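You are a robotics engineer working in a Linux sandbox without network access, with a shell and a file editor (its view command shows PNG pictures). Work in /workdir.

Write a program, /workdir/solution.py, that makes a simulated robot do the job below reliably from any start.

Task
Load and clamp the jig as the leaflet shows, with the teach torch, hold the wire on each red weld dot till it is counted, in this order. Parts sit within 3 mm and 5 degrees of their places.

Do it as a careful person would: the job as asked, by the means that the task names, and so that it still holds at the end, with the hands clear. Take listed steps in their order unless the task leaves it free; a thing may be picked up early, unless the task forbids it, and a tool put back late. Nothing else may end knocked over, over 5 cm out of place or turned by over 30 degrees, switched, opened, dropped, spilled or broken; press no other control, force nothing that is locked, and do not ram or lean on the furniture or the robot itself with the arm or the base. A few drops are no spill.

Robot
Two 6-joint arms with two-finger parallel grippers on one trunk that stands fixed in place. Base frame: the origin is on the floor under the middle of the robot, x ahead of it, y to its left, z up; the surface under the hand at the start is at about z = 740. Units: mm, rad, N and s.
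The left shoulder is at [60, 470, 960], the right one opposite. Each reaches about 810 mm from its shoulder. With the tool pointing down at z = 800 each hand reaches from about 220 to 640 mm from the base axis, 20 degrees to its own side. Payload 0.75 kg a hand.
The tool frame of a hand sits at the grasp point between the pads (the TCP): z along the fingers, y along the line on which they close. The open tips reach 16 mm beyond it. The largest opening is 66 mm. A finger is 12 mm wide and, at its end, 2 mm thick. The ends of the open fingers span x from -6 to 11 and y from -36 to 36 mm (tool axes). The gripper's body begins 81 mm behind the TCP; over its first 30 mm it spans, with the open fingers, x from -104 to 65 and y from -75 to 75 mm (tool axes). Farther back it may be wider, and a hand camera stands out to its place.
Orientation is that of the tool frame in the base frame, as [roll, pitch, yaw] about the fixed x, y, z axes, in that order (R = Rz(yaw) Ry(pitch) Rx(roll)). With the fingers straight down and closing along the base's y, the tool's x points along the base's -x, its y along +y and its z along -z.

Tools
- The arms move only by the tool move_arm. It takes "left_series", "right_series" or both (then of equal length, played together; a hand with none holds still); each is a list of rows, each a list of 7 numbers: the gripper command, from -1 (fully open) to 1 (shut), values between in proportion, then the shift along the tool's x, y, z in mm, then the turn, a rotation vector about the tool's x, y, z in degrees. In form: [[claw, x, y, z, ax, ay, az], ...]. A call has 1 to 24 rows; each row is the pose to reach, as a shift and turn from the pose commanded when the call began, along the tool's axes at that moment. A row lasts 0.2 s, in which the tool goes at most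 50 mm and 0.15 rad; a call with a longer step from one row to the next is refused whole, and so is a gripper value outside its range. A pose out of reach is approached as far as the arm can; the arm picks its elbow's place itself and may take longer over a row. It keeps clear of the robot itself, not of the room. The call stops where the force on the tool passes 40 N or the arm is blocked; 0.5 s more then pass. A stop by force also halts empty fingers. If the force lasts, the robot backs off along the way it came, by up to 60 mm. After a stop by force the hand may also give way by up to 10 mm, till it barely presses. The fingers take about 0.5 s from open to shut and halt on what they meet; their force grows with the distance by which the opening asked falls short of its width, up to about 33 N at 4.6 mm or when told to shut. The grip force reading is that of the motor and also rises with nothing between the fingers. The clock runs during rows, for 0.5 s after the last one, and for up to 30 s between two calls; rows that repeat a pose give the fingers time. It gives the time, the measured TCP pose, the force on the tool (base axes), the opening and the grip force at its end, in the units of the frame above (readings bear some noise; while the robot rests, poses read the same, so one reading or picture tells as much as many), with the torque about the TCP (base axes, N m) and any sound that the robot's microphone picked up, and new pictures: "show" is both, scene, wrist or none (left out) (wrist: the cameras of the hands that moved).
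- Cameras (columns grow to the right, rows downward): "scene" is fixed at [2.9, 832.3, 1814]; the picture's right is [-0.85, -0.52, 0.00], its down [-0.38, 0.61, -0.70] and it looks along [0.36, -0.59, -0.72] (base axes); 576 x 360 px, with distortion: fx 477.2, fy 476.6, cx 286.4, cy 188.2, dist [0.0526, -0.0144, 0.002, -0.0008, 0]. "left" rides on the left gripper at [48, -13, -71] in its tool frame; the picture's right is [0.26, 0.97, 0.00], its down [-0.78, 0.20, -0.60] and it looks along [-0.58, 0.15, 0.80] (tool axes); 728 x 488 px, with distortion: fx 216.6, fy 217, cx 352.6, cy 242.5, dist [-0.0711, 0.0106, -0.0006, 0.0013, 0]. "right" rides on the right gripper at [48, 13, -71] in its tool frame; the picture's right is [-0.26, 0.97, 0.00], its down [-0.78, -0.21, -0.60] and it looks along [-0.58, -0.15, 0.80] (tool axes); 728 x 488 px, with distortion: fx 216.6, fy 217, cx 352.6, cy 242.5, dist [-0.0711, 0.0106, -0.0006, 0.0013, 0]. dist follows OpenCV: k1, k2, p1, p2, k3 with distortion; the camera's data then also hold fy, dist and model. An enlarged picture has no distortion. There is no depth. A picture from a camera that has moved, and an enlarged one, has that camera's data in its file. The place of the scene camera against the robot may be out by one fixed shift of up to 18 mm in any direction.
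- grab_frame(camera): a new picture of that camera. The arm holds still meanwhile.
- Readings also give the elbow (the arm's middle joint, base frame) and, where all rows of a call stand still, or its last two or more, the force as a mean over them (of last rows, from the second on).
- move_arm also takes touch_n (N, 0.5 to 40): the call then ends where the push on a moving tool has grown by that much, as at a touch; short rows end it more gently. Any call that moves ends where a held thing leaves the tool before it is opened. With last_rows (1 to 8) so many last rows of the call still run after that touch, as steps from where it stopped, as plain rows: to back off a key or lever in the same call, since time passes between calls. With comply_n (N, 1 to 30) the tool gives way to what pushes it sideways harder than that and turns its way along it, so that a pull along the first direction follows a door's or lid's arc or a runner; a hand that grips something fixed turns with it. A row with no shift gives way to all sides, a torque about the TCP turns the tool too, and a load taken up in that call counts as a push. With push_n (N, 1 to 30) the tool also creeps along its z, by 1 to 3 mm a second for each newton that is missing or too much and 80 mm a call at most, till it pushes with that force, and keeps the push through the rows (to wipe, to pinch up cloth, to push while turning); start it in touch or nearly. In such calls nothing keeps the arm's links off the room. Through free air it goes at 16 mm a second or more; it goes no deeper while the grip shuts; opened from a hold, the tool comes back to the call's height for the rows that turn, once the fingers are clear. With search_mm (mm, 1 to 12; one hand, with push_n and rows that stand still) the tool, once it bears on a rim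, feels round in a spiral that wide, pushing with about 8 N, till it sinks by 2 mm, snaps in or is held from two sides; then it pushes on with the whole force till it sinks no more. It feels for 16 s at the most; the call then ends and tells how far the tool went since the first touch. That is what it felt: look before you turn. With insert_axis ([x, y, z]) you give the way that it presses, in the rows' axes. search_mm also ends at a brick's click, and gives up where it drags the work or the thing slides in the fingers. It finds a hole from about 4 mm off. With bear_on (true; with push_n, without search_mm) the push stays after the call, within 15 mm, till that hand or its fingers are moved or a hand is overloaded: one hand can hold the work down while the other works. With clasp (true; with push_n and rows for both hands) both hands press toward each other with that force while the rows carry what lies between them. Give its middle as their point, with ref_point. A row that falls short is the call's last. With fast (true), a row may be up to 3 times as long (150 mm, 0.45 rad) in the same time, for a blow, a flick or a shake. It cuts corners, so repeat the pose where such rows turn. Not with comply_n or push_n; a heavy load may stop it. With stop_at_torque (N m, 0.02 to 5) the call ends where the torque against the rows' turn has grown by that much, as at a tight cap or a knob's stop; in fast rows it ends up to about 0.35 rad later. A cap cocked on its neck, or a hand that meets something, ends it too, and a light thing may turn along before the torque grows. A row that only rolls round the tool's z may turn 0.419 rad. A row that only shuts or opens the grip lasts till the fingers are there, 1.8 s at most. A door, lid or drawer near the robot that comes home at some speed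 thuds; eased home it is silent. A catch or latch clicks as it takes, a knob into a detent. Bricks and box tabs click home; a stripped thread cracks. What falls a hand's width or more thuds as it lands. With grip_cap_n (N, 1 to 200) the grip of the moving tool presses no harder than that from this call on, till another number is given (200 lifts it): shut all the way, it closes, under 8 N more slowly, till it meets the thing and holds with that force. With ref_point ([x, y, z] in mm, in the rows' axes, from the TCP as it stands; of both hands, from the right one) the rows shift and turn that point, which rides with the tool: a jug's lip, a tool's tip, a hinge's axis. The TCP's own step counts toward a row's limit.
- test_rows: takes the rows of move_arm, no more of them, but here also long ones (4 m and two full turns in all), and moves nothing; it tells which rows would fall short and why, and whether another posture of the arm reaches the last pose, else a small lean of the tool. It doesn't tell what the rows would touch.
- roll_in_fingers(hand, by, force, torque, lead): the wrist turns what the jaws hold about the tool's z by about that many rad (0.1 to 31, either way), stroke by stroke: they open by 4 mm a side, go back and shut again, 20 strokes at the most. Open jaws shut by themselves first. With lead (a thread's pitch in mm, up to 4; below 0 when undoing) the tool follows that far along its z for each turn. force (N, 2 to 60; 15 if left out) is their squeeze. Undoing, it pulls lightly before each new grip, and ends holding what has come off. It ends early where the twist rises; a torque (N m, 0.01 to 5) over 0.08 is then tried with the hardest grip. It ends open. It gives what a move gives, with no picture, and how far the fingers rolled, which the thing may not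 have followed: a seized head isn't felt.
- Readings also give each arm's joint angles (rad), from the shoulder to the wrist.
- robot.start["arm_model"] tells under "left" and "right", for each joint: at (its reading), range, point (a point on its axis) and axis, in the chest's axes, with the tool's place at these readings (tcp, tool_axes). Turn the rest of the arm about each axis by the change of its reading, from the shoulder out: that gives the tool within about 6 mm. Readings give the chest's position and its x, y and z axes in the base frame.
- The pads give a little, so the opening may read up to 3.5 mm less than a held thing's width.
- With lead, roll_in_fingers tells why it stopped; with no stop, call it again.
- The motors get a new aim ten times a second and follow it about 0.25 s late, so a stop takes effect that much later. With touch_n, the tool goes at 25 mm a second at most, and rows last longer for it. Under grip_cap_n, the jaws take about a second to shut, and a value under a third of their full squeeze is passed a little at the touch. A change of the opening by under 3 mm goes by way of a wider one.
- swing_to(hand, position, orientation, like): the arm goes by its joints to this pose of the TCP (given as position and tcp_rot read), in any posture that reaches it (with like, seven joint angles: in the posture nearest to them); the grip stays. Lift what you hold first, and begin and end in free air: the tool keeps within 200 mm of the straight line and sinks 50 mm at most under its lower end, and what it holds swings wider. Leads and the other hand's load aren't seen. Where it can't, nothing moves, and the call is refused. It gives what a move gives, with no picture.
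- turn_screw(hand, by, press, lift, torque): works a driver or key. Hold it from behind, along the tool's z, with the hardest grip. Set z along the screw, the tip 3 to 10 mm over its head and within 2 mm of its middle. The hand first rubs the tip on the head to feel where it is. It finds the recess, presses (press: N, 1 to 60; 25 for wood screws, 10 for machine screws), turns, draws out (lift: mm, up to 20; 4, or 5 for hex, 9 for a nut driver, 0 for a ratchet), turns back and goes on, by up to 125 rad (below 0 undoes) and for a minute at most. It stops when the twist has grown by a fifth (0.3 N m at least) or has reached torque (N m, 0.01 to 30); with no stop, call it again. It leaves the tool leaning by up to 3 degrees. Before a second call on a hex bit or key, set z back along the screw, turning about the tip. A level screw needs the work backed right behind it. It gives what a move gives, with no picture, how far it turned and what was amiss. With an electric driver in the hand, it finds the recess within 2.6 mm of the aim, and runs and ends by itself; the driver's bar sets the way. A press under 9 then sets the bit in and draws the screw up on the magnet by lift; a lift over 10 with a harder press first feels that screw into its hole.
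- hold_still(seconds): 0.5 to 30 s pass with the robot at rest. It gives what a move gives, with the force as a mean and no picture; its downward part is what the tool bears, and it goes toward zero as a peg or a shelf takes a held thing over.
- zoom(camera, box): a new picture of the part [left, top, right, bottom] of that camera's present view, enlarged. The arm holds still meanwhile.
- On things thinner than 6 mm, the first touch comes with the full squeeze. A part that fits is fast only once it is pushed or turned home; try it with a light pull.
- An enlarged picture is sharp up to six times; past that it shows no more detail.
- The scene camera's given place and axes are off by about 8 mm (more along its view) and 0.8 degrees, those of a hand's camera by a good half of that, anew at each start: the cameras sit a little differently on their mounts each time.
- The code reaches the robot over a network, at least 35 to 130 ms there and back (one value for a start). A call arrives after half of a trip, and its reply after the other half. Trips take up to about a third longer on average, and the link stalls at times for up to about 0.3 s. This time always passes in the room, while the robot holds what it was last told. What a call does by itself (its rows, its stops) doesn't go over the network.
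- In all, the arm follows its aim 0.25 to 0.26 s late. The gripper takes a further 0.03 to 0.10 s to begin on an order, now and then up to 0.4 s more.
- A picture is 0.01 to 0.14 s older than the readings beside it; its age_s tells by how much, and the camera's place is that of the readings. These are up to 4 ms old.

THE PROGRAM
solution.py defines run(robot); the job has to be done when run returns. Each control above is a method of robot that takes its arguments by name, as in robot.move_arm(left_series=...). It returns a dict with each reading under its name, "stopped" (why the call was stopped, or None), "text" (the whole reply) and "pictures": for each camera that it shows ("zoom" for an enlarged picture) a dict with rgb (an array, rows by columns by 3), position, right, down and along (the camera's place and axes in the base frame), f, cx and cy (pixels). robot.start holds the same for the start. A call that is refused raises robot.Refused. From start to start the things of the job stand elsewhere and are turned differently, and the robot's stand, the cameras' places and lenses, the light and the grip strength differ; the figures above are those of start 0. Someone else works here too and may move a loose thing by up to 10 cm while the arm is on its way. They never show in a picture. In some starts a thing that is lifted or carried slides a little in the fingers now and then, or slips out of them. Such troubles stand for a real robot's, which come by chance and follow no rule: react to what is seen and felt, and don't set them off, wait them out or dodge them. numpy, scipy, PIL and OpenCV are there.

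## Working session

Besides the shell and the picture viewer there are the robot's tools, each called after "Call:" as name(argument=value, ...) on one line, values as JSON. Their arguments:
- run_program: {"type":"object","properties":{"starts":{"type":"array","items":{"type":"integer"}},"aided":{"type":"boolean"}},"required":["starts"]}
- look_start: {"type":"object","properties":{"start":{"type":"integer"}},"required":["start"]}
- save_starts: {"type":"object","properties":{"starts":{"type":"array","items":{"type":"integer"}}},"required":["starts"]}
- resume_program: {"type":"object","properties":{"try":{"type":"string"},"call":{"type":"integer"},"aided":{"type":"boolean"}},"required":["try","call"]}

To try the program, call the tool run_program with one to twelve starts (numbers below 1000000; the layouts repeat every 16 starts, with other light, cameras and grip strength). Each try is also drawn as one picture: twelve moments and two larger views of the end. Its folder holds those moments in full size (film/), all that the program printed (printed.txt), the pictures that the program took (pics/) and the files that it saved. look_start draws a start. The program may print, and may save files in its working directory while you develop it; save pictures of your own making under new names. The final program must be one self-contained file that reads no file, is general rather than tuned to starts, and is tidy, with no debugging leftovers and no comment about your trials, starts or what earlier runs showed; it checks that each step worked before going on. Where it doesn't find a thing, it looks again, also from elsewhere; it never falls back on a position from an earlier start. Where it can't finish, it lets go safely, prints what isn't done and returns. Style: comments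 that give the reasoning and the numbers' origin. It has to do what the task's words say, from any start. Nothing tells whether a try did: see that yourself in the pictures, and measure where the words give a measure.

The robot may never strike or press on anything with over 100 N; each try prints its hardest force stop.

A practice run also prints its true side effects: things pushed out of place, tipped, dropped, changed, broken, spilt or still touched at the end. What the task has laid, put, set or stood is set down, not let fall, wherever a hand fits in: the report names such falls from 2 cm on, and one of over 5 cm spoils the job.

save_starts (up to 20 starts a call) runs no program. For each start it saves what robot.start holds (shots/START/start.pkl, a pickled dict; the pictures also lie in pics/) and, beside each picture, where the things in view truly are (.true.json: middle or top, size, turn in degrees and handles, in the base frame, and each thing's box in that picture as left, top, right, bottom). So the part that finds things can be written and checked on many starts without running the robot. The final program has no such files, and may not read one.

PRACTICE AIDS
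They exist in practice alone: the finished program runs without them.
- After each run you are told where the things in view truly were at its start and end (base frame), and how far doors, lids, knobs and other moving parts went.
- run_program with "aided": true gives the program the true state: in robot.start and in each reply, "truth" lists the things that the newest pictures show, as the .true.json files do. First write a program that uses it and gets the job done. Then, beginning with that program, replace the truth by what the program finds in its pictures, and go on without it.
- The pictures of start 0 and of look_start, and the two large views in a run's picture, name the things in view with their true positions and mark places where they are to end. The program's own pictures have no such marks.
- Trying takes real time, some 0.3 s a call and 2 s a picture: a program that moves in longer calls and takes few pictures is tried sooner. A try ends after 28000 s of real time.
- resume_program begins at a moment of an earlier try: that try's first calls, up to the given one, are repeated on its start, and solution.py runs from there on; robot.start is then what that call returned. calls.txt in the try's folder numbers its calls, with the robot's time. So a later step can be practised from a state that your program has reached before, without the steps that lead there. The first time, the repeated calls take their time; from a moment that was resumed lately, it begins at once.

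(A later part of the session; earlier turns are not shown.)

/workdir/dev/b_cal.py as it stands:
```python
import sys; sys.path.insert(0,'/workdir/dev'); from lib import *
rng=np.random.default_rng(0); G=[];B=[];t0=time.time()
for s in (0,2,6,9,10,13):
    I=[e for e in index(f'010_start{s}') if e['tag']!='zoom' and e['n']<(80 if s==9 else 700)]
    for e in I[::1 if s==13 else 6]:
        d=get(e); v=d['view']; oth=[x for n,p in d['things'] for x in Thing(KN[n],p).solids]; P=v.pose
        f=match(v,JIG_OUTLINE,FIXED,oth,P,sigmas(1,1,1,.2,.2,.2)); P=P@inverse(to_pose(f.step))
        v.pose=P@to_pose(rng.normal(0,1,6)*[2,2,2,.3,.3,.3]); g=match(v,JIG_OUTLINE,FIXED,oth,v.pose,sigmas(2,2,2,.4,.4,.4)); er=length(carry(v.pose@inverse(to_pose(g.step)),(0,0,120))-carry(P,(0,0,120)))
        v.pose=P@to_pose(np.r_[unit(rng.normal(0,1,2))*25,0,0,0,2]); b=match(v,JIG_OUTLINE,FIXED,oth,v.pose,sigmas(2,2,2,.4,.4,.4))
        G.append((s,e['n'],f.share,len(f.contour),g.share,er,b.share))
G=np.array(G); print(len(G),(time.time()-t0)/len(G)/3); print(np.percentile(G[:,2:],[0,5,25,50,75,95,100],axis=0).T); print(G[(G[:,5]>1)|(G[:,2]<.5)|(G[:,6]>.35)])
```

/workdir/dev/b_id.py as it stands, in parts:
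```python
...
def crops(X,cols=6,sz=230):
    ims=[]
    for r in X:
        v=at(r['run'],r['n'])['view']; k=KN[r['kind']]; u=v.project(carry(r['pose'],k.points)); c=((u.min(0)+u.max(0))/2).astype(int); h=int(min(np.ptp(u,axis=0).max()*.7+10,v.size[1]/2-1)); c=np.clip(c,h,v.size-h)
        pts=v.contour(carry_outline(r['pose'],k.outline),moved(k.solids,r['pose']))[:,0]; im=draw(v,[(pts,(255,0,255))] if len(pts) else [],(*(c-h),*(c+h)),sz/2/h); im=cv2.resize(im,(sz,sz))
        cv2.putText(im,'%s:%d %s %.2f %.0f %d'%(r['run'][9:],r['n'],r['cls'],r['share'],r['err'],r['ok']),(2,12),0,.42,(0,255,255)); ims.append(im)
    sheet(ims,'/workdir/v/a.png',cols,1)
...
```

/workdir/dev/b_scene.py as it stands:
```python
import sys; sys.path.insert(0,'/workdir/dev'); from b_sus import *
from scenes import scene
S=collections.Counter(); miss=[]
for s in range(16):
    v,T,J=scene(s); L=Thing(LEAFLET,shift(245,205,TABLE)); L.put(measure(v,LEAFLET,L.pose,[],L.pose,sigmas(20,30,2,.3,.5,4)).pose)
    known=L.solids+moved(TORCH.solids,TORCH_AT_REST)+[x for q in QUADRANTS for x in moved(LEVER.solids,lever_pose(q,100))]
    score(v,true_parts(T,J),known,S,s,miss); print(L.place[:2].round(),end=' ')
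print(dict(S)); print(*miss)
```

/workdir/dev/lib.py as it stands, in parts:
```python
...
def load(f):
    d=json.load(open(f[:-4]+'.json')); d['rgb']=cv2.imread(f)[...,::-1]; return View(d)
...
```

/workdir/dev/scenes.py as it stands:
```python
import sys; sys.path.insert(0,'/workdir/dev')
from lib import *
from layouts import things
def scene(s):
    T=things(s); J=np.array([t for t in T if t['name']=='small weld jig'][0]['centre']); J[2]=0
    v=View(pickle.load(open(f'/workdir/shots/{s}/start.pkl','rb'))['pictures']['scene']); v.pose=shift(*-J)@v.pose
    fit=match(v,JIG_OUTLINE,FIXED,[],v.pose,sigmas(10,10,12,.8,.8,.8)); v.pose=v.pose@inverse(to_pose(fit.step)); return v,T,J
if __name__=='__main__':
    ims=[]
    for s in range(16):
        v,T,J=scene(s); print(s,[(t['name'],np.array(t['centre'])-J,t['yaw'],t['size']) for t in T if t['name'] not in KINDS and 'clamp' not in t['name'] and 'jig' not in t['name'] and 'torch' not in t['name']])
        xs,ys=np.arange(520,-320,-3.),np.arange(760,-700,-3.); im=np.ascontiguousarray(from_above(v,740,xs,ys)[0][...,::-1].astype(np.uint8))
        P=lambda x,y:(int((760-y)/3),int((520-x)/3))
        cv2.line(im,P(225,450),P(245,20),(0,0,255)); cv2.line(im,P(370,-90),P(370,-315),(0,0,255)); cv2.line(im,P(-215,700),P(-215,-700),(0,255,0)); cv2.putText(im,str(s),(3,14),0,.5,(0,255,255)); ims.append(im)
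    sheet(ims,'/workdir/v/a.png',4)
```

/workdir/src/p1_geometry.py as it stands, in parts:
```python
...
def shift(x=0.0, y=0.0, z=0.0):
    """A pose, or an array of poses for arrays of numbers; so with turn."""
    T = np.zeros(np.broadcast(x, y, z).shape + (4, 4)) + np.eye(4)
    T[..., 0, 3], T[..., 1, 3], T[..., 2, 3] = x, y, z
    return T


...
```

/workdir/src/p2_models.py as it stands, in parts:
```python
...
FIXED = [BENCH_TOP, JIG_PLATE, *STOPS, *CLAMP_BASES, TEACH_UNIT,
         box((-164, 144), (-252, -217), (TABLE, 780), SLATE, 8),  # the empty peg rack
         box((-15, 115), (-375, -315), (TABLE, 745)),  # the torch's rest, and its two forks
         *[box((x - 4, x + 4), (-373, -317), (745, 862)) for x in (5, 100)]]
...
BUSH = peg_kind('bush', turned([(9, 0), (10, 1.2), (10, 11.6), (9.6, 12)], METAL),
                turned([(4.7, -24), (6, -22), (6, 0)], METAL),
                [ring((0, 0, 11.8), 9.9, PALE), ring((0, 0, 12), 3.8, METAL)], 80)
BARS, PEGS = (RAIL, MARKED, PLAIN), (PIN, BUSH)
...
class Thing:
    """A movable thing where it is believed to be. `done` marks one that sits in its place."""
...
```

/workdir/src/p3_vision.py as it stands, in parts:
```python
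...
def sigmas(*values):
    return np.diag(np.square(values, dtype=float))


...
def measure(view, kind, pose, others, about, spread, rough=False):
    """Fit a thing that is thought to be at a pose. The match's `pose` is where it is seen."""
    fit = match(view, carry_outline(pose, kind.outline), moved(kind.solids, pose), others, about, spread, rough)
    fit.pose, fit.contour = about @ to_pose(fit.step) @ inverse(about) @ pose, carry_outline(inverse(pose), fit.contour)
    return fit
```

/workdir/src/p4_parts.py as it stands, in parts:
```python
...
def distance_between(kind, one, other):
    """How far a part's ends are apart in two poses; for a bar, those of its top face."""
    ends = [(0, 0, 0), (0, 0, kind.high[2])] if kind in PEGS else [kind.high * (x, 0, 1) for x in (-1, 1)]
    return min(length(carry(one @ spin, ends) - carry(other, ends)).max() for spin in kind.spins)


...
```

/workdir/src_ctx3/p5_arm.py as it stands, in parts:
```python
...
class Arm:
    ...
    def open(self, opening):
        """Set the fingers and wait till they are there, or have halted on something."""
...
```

View /workdir/v/a.png

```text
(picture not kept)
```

```bash
cd /workdir && export OMP_NUM_THREADS=1 OPENBLAS_NUM_THREADS=1 && python3 - <<'EOF'
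import sys; sys.path.insert(0,'/workdir/dev'); from b_id import *
R=sum([pickle.load(open(f'/tmp/id{x}.pkl','rb')) for x in 'ab'],[]); X=[r for r in R if r['cls']=='bushL']
for r in X:
    d=at(r['run'],r['n']); v=d['view']; known=FIXED+[x for n,p in d['things'] if KN[n] not in BARS+PEGS for x in Thing(KN[n],p).solids]
    rng=np.random.default_rng(0); P=r['true']
    f=max((measure(v,BUSH,Q,known,Q,sigmas(1,1,1,2,2,.1)) for Q in [shift(*rng.normal(0,2,3))@P for _ in range(12)]),key=lambda f:f.evidence); r['cls']='%.2f'%r['share']; r['share']=f.share; r['pose']=f.pose; r['err']=distance_between(BUSH,f.pose,P)
crops(X,5,270)
EOF
```

```text
(no output)
```

View /workdir/v/a.png

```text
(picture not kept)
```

```bash
cd /workdir && wc -l src/*.py dev/*.py
```

```text
   189 src/p1_geometry.py
   156 src/p2_models.py
   275 src/p3_vision.py
   175 src/p4_parts.py
   249 src/p5_arm.py
   162 src/p6_plan.py
   166 src/p7_cell.py
   216 src/p8_load.py
    84 src/p9_clamps.py
    27 src/pa_torch.py
    11 dev/b_cal.py
    38 dev/b_id.py
     8 dev/b_scene.py
    21 dev/b_sus.py
    61 dev/base.py
    26 dev/cam.py
     4 dev/ed.py
    55 dev/exp1.py
    10 dev/exp1_run.py
    44 dev/exp2_run.py
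    35 dev/exp3_run.py
    30 dev/fitarm.py
    53 dev/fitbench.py
    45 dev/fitfinger.py
    71 dev/fitjig.py
    15 dev/fitlever.py
    22 dev/harness.py
    29 dev/layouts.py
    67 dev/lib.py
    27 dev/meas.py
    70 dev/mock.py
    29 dev/poses.py
    15 dev/scenes.py
    57 dev/spy.py
    32 dev/t3.py
     7 dev/truth.py
  2581 total
```

```bash
cd /workdir && cat src/p0*.py src/p1_geometry.py src/p2_models.py
```

```text
"""Load and clamp the weld jig, then teach its four weld dots with the torch.

The leaflet's order is: two rails, three cross tubes (marked ones at the ends, marks up),
three pins, four bushes, four clamps. The teach unit adds: wire on the dot, nozzle down, 1 s.

The arms' readings are degrees off, but the fits are half a millimetre. So all work is done in
the jig's frame: each hand picture is matched to a model of the jig, which calibrates the arm
as it goes, and each part is measured before it is gripped and again in the fingers.

Units are mm and degrees. A pose is a 4 x 4 matrix. The jig's frame has its origin on the floor
under the middle of the plate, x away from the robot, y along the rails.
"""
import copy
import itertools

import cv2
import numpy as np
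from scipy.optimize import least_squares
from scipy.spatial import ConvexHull
from scipy.spatial.transform import Rotation


# ------------------------------------------------------------------ poses and solids

def shift(x=0.0, y=0.0, z=0.0):
    """A pose, or an array of poses for arrays of numbers; so with turn."""
    T = np.zeros(np.broadcast(x, y, z).shape + (4, 4)) + np.eye(4)
    T[..., 0, 3], T[..., 1, 3], T[..., 2, 3] = x, y, z
    return T


def turn(axis, degrees):
    i, j = {'x': (1, 2), 'y': (2, 0), 'z': (0, 1)}[axis]
    T = np.zeros(np.shape(degrees) + (4, 4)) + np.eye(4)
    T[..., i, i] = T[..., j, j] = np.cos(np.radians(degrees))
    T[..., j, i] = np.sin(np.radians(degrees))
    T[..., i, j] = -T[..., j, i]
    return T


inverse = np.linalg.inv


def carry(T, points):
    return np.asarray(points, float) @ T[:3, :3].T + T[:3, 3]


def to_pose(step):
    """The pose of six numbers: a shift, then a rotation vector."""
    T = shift(*step[:3])
    T[:3, :3] = cv2.Rodrigues(np.radians(np.array(step[3:], float)))[0]
    return T


def to_step(T):
    return np.r_[T[:3, 3], Rotation.from_matrix(T[:3, :3]).as_rotvec(degrees=True)]


def length(v):
    return np.linalg.norm(v, axis=-1)


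def unit(v):
    return v / (length(v)[..., None] + 1e-12)


def heading(v):
    return np.degrees(np.arctan2(v[..., 1], v[..., 0]))


def tilt(v):
    """The angle of a unit vector from straight up."""
    return np.degrees(np.arccos(np.clip(v[..., 2], -1, 1)))


def combinations(*values):
    """One array for each list of values, which together run through all their combinations."""
    return np.array(np.meshgrid(*values, indexing='ij'), float).reshape(len(values), -1)


# A tone weighs red, green and blue so that a material stands above what is around it.
# Bare metal mirrors its surroundings and has no tone: any change of colour may be its edge.
METAL = (0, 0, 0)
BRASS = (0.6, 0.6, -1.2)
DARK = (-0.8, -0.5, -0.2)
BLUE = (-0.8, -0.3, 1.1)
RED = (0.9, -1.3, 0.3)
SLATE = (-1.0, -0.2, 0.7)
PALE = (-0.2, 0.3, 0.9)


class Solid:
    """A convex body: an obstacle, a thing that hides others and, given a tone, an outline.

    An outline is an array of samples along edges, each of five vectors: the point, the edge's
    direction, the normals of the two faces that meet there, and the tone.
    """

    def __init__(self, corners, tone=None, spacing=5.0):
        corners = np.array(corners, float)
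        hull = ConvexHull(corners)
        self.planes = np.unique(hull.equations.round(5) + 0.0, axis=0)
        samples = []
        for i, k in itertools.product(range(len(hull.simplices)), range(3)):
            j = hull.neighbors[i, k]
            one, other = hull.equations[[i, j], :3]
            if i < j and one @ other < 0.9999:
                a, b = corners[np.delete(hull.simplices[i], k)]
                n = max(1, round(length(b - a) / spacing))
                samples += [(a + (b - a) * (s + 0.5) / n, unit(b - a), one, other, tone or METAL)
                            for s in range(n)]
        samples = np.array(samples, float)
        self.outline = samples if tone else samples[:0]
        points = np.r_[corners, samples[:, 0]]
        self.points = points[np.unique(points // (0.8 * spacing), axis=0, return_index=True)[1]]
        self.low, self.high = corners.min(0), corners.max(0)

    def moved(self, T):
        new = copy.copy(self)
        new.points, new.planes = carry(T, self.points), self.planes @ inverse(T)
        new.low, new.high = new.points.min(0), new.points.max(0)
        if len(self.outline):
            new.outline = carry_outline(T, self.outline)
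        return new

    def distance(self, points):
        """Signed; too small beside corners, which errs on the safe side."""
        return (points @ self.planes[:, :3].T + self.planes[:, 3]).max(-1)

    def hides(self, points, eye):
        """Which points lie behind the body. It is shrunk a little so as not to hide itself."""
        rate = (points - eye) @ self.planes[:, :3].T + 1e-9
        cross = -(self.planes @ (*eye, 1) + 0.25) / rate
        return np.where(rate < 0, cross, 0).max(1, initial=0) < np.where(rate > 0, cross, 1).min(1, initial=1)


def moved(solids, T):
    return [solid.moved(T) for solid in solids]


def bounds(solids):
    return np.array([[solid.low, solid.high] for solid in solids]).reshape(-1, 2, 3).transpose(1, 0, 2)


def clearance(ones, others, enough=20.0):
    """The least gap between two sets of solids, or `enough` if it is wider."""
    lows, highs = bounds(others)
    for one in ones:
        for i in np.flatnonzero(np.maximum(lows - one.high, one.low - highs).max(1) < max(enough, 0)):
            enough = min(enough, one.distance(others[i].points).min(),
                         others[i].distance(one.points).min())
    return enough


def carry_outline(T, outline):
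    out = outline.copy()
    out[:, :4] = outline[:, :4] @ T[:3, :3].T
    out[:, 0] += T[:3, 3]
    return out


def outline_of(solids, marks=()):
    return np.concatenate([solid.outline for solid in solids] + list(marks))


def box(xs, ys, zs, tone=None, spacing=5.0):
    return Solid(combinations(xs, ys, zs).T, tone, spacing)


def circle(n):
    angles = np.arange(n) * 2 * np.pi / n
    return np.c_[np.cos(angles), np.sin(angles), np.zeros(n)]


def turned(profile, tone=None):
    """A body of revolution about z, from (radius, z) pairs."""
    return Solid(np.concatenate([circle(20) * r + (0, 0, z) for r, z in profile]), tone, 2.5)


def mark(points, outward, tone):
    """The outline of a patch in a level face. Both normals point up and a hair outward."""
    outward = points * 0 + outward
    up = outward * 0.01 + (0, 0, 1)
    return np.stack([points, np.cross((0, 0, 1), outward), up, up, points * 0 + tone], 1)


def ring(centre, radius, tone):
    outward = circle(max(16, int(3 * radius)))
    return mark(outward * radius + centre, outward, tone)


# ------------------------------------------------------------------ the bench and its parts
# All sizes were measured from calibrated close-up pictures.

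TABLE, PLATE, FRAME = 740.0, 756.0, 781.0  # heights of the bench, the plate and the loaded frame
QUADRANTS = [(-1, 1), (-1, -1), (1, 1), (1, -1)]


def brass_stop(across_y, face, behind, middle, span, quadrant):
    """A stop 0.6 mm off a part's side, whose upper 8 mm slope back by 4 mm to lead the part in."""
    profile = [(0, 0), (0, 5.5), (4.1, 13.6), (8.8, 13.6), (8.8, 0)]
    corners = np.array([(face + behind * depth, middle + end * span / 2, PLATE + height)
                        for depth, height in profile for end in (-1, 1)])
    return Solid(corners[:, [1, 0, 2] if across_y else [0, 1, 2]] * (*quadrant, 1), BRASS)


STOPS = [brass_stop(*stop, quadrant) for quadrant in QUADRANTS for stop in [
    (False, 70.6, 1, 110, 22), (False, 44.4, -1, 82, 16), (True, 130.6, 1, 57.5, 18),
    (True, 130.6, 1, 31, 12), (True, 104.4, -1, 31, 12), (True, 13.1, 1, 31, 12)]]
BENCH_TOP = box((-230, 480), (-690, 690), (700, TABLE), spacing=200)
JIG_PLATE = box((-121.1, 121.1), (-174, 174), (TABLE, PLATE), DARK, 8)
CLAMP_BASES = [solid for x, y in QUADRANTS for solid in (
    box((x * 85, x * 111.2), (y * 24.6, y * 59.4), (PLATE, 761.5), PALE),
    box((x * 88, x * 108), (y * 31, y * 53), (761.5, 800)))]
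TEACH_UNIT = box((368, 455), (-316, -89), (TABLE, 900), spacing=15)
FIXED = [BENCH_TOP, JIG_PLATE, *STOPS, *CLAMP_BASES, TEACH_UNIT,
         box((-164, 144), (-252, -217), (TABLE, 780), SLATE, 8),  # the empty peg rack
         box((-15, 115), (-375, -315), (TABLE, 745)),  # the torch's rest, and its two forks
         *[box((x - 4, x + 4), (-373, -317), (745, 862)) for x in (5, 100)]]
BOLTS = [(x * 107.9, y * 161.8, PLATE + 1) for x, y in QUADRANTS]
JIG_OUTLINE = outline_of(FIXED, [*[ring((45 * k - 10, -234.5, 780), 6, DARK) for k in range(-3, 4)],
                                 *[ring((0, y, PLATE), 5, DARK) for y in (-117.5, 0, 117.5)],
                                 *[ring(bolt, 6.4, PALE) for bolt in BOLTS]])


class Kind:
    """The shape of a movable thing.

    Its `spins` are the turns that leave it the same. Its `rests` are the poses in which it stays
    on the level z = 0, the upright one first.
    """

    def __init__(self, name, solids, marks=(), spins=(shift(),), rests=()):
        self.name, self.solids, self.spins = name, solids, np.array(spins)
        self.outline = outline_of(solids, marks)
        self.points = np.concatenate([solid.points for solid in solids])
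        self.low, self.high = self.points.min(0), self.points.max(0)
        self.corners = combinations(*zip(self.low, self.high)).T
        self.rests = [shift(z=-carry(T, self.points)[:, 2].min()) @ T for T in rests]


def patch(middle, half_x, half_y, tone):
    """The outline of a level rectangle."""
    xs, ys = np.arange(2 - half_x, half_x - 1, 2.5), np.arange(1.5 - half_y, half_y - 1, 1.5)
    return np.concatenate([part for side in (-1, 1) for part in (
        mark(combinations(xs, [side * half_y], [0]).T + middle, (0, side, 0), tone),
        mark(combinations([side * half_x], ys, [0]).T + middle, (side, 0, 0), tone))])


def bar_kind(name, half, holes, marks=()):
    """A 25 mm square tube. Its frame lies at its middle, x along it, z through its holes."""
    section = [(a * y, b * z) for y, z in ((12.5, 10.5), (10.5, 12.5)) for a, b in QUADRANTS]
    body = Solid([(x, y, z) for x in (-half, half) for y, z in section], METAL, 3)
    rolls = turn('x', [0, 90, 180, 270])
    faces = [carry_outline(roll, patch((0, 0, 12.5), half, 10.5, PALE)) for roll in rolls]
    faces += [carry_outline(roll, ring((x, 0, 12.5), radius, DARK)) for roll in rolls[::2] for x, radius in holes]
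    spins = [turn('z', yaw) @ turn('x', roll) for roll in ([0] if marks else [0, 180]) for yaw in (0, 180)]
    return Kind(name, [body], [*faces, *marks], spins, [*rolls, *turn('y', [-90, 90])])


def peg_kind(name, head, stem, marks, lying):
    """Its frame lies under its head, z up its axis. It stands, lies, or stands on its head."""
    return Kind(name, [head, stem], marks, turn('z', np.arange(0, 360, 12)), turn('y', [0, lying, 180]))


DOT = 40.5  # from the middle of a marked tube
RAIL = bar_kind('rail', 130, [(-82, 6.3), (82, 6.3)])
PLAIN = bar_kind('plain tube', 44.5, [(0, 5.3)])
MARKED = bar_kind('marked tube', 44.5, [(0, 5.3)], [ring((x, 0, 12.5), 3.5, RED) for x in (-DOT, DOT)]
                  + [patch((x, 0, 12.5), 1, 9, RED) for x in (-33, 33)])
PIN = peg_kind('pin', turned([(8, 0), (10, 2), (10, 19), (8, 21)], BLUE),
               turned([(3.5, -37), (5, -34), (5, 0)], METAL), [ring((0, 0, 21), 8, PALE)], 82)
BUSH = peg_kind('bush', turned([(9, 0), (10, 1.2), (10, 11.6), (9.6, 12)], METAL),
                turned([(4.7, -24), (6, -22), (6, 0)], METAL),
                [ring((0, 0, 11.8), 9.9, PALE), ring((0, 0, 12), 3.8, METAL)], 80)
BARS, PEGS = (RAIL, MARKED, PLAIN), (PIN, BUSH)

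# The parts' places in the leaflet's order, far ones first so that no hand reaches over a part.
SLOTS = [*[(RAIL, shift(x, 0, PLATE + 12.5) @ turn('z', 90)) for x in (57.5, -57.5)],
         *[(kind, shift(0, y, PLATE + 12.5)) for kind, y in ((MARKED, 117.5), (PLAIN, 0), (MARKED, -117.5))],
         *[(PIN, shift(0, y, FRAME)) for y in (117.5, 0, -117.5)],
         *[(BUSH, shift(x, y, FRAME)) for y in (82, -82) for x in (57.5, -57.5)]]

# The leaflet is a board that leans back, behind the jig. Its frame lies at the middle of its foot.
LEAFLET = Kind('leaflet', [
    Solid([(x + thick, y, z) for x, z in ((0, 3), (146, 265)) for thick in (0, 2) for y in (-210, 210)], PALE, 12),
    Solid([(x, y, z) for x, z in ((5, 0), (150, 260), (195, 0)) for y in (-208, 208)], spacing=20)])

# A clamp's lever is one rigid L. Its frame lies at the pivot, x along the bar; when shut, z is up.
LEVER = Kind('clamp', [
    *moved([turned([(8.25, 27), (8.25, 65.4)], RED), box((-4, 4), (-6, 6), (0, 27))], turn('y', -7)),
    box((-6, 47), (-6, 6), (-5, 6)), turned([(6.5, -11), (6.5, -5), (4, 9)]).moved(shift(x=40.5))])
LEVER_OPEN = 100


def lever_pose(quadrant, angle):
    x, y = quadrant
    return shift(98 * x, 42 * y, 792) @ turn('z', 90 + 90 * x) @ turn('y', -angle)


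# The torch's frame lies in its handle, x toward the cable. The wire's z points back up the nozzle.
TORCH_AT_REST = shift(40, -345, 858)
WIRE = shift(-153.5, 0, -99) @ turn('y', 30)
TORCH = Kind('torch', [
    Solid([(x, a * y, b * z) for x in (-45, 75) for y, z in ((14, 10), (9, 15))
           for a, b in QUADRANTS], BLUE, 3),
    turned([(14, -61), (14, -45)], BRASS).moved(turn('y', 90)),
    turned([(13, 75), (7, 103.5)], DARK).moved(turn('y', 90)),
    turned([(6, 7), (9, 25), (9, 55)], RED).moved(WIRE),
    Solid([(x, y, z) for y in (-8, 8) for x, z in (
        (-61, 8), (-61, -8), (-88, 5), (-112, -12), (-134, -47), (-118, -56))])])


class Thing:
    """A movable thing where it is believed to be. `done` marks one that sits in its place."""

    def __init__(self, kind, pose):
        self.kind, self.done = kind, False
        self.put(pose)

    def put(self, pose):
        self.pose, self.place = pose, pose[:3, 3]
        self.solids = moved(self.kind.solids, pose)


# The hand, in the tool's frame. A finger's y counts from half the opening.
FINGER_TIPS = np.array([3.5, 0, 16])
FINGER = Solid([(x, y, z) for z, xs, ys in [
    (16.3, (-1.5, 8.4), (0, 1.8)), (-25, (-16, 17), (4, 19.6)), (-55, (-26, 32), (5, 26)),
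    (-81, (-26, 30), (5, 26))] for x in xs for y in ys])
FINGER_END = Solid([(x, y, z) for z, xs, ys in [
    (16.8, (-1.5, 8.44), (0.08, 1.84)), (-25, (-15.95, 16.95), (3.96, 19.63))]
    for x in xs for y in ys], DARK, 1.5)
HAND_BODY = [box((-22, 22), (-77, 77), (-111, -81), spacing=10),  # the fingers' slide
             box((-32, 32), (-32, 32), (-235, -111), spacing=15),
             box((-112, -32), (-25, 25), (-135, -88), spacing=10),  # a bracket
             box((22, 68), (-26, 26), (-110, -73), spacing=10)]  # the camera


def finger_pair(finger, opening):
    return [finger.moved(np.diag([1, side, 1, 1]) @ shift(y=opening / 2)) for side in (-1, 1)]


def hand_solids(opening):
    return finger_pair(FINGER, opening) + HAND_BODYcat: 'src/p0*.py': No such file or directory
```

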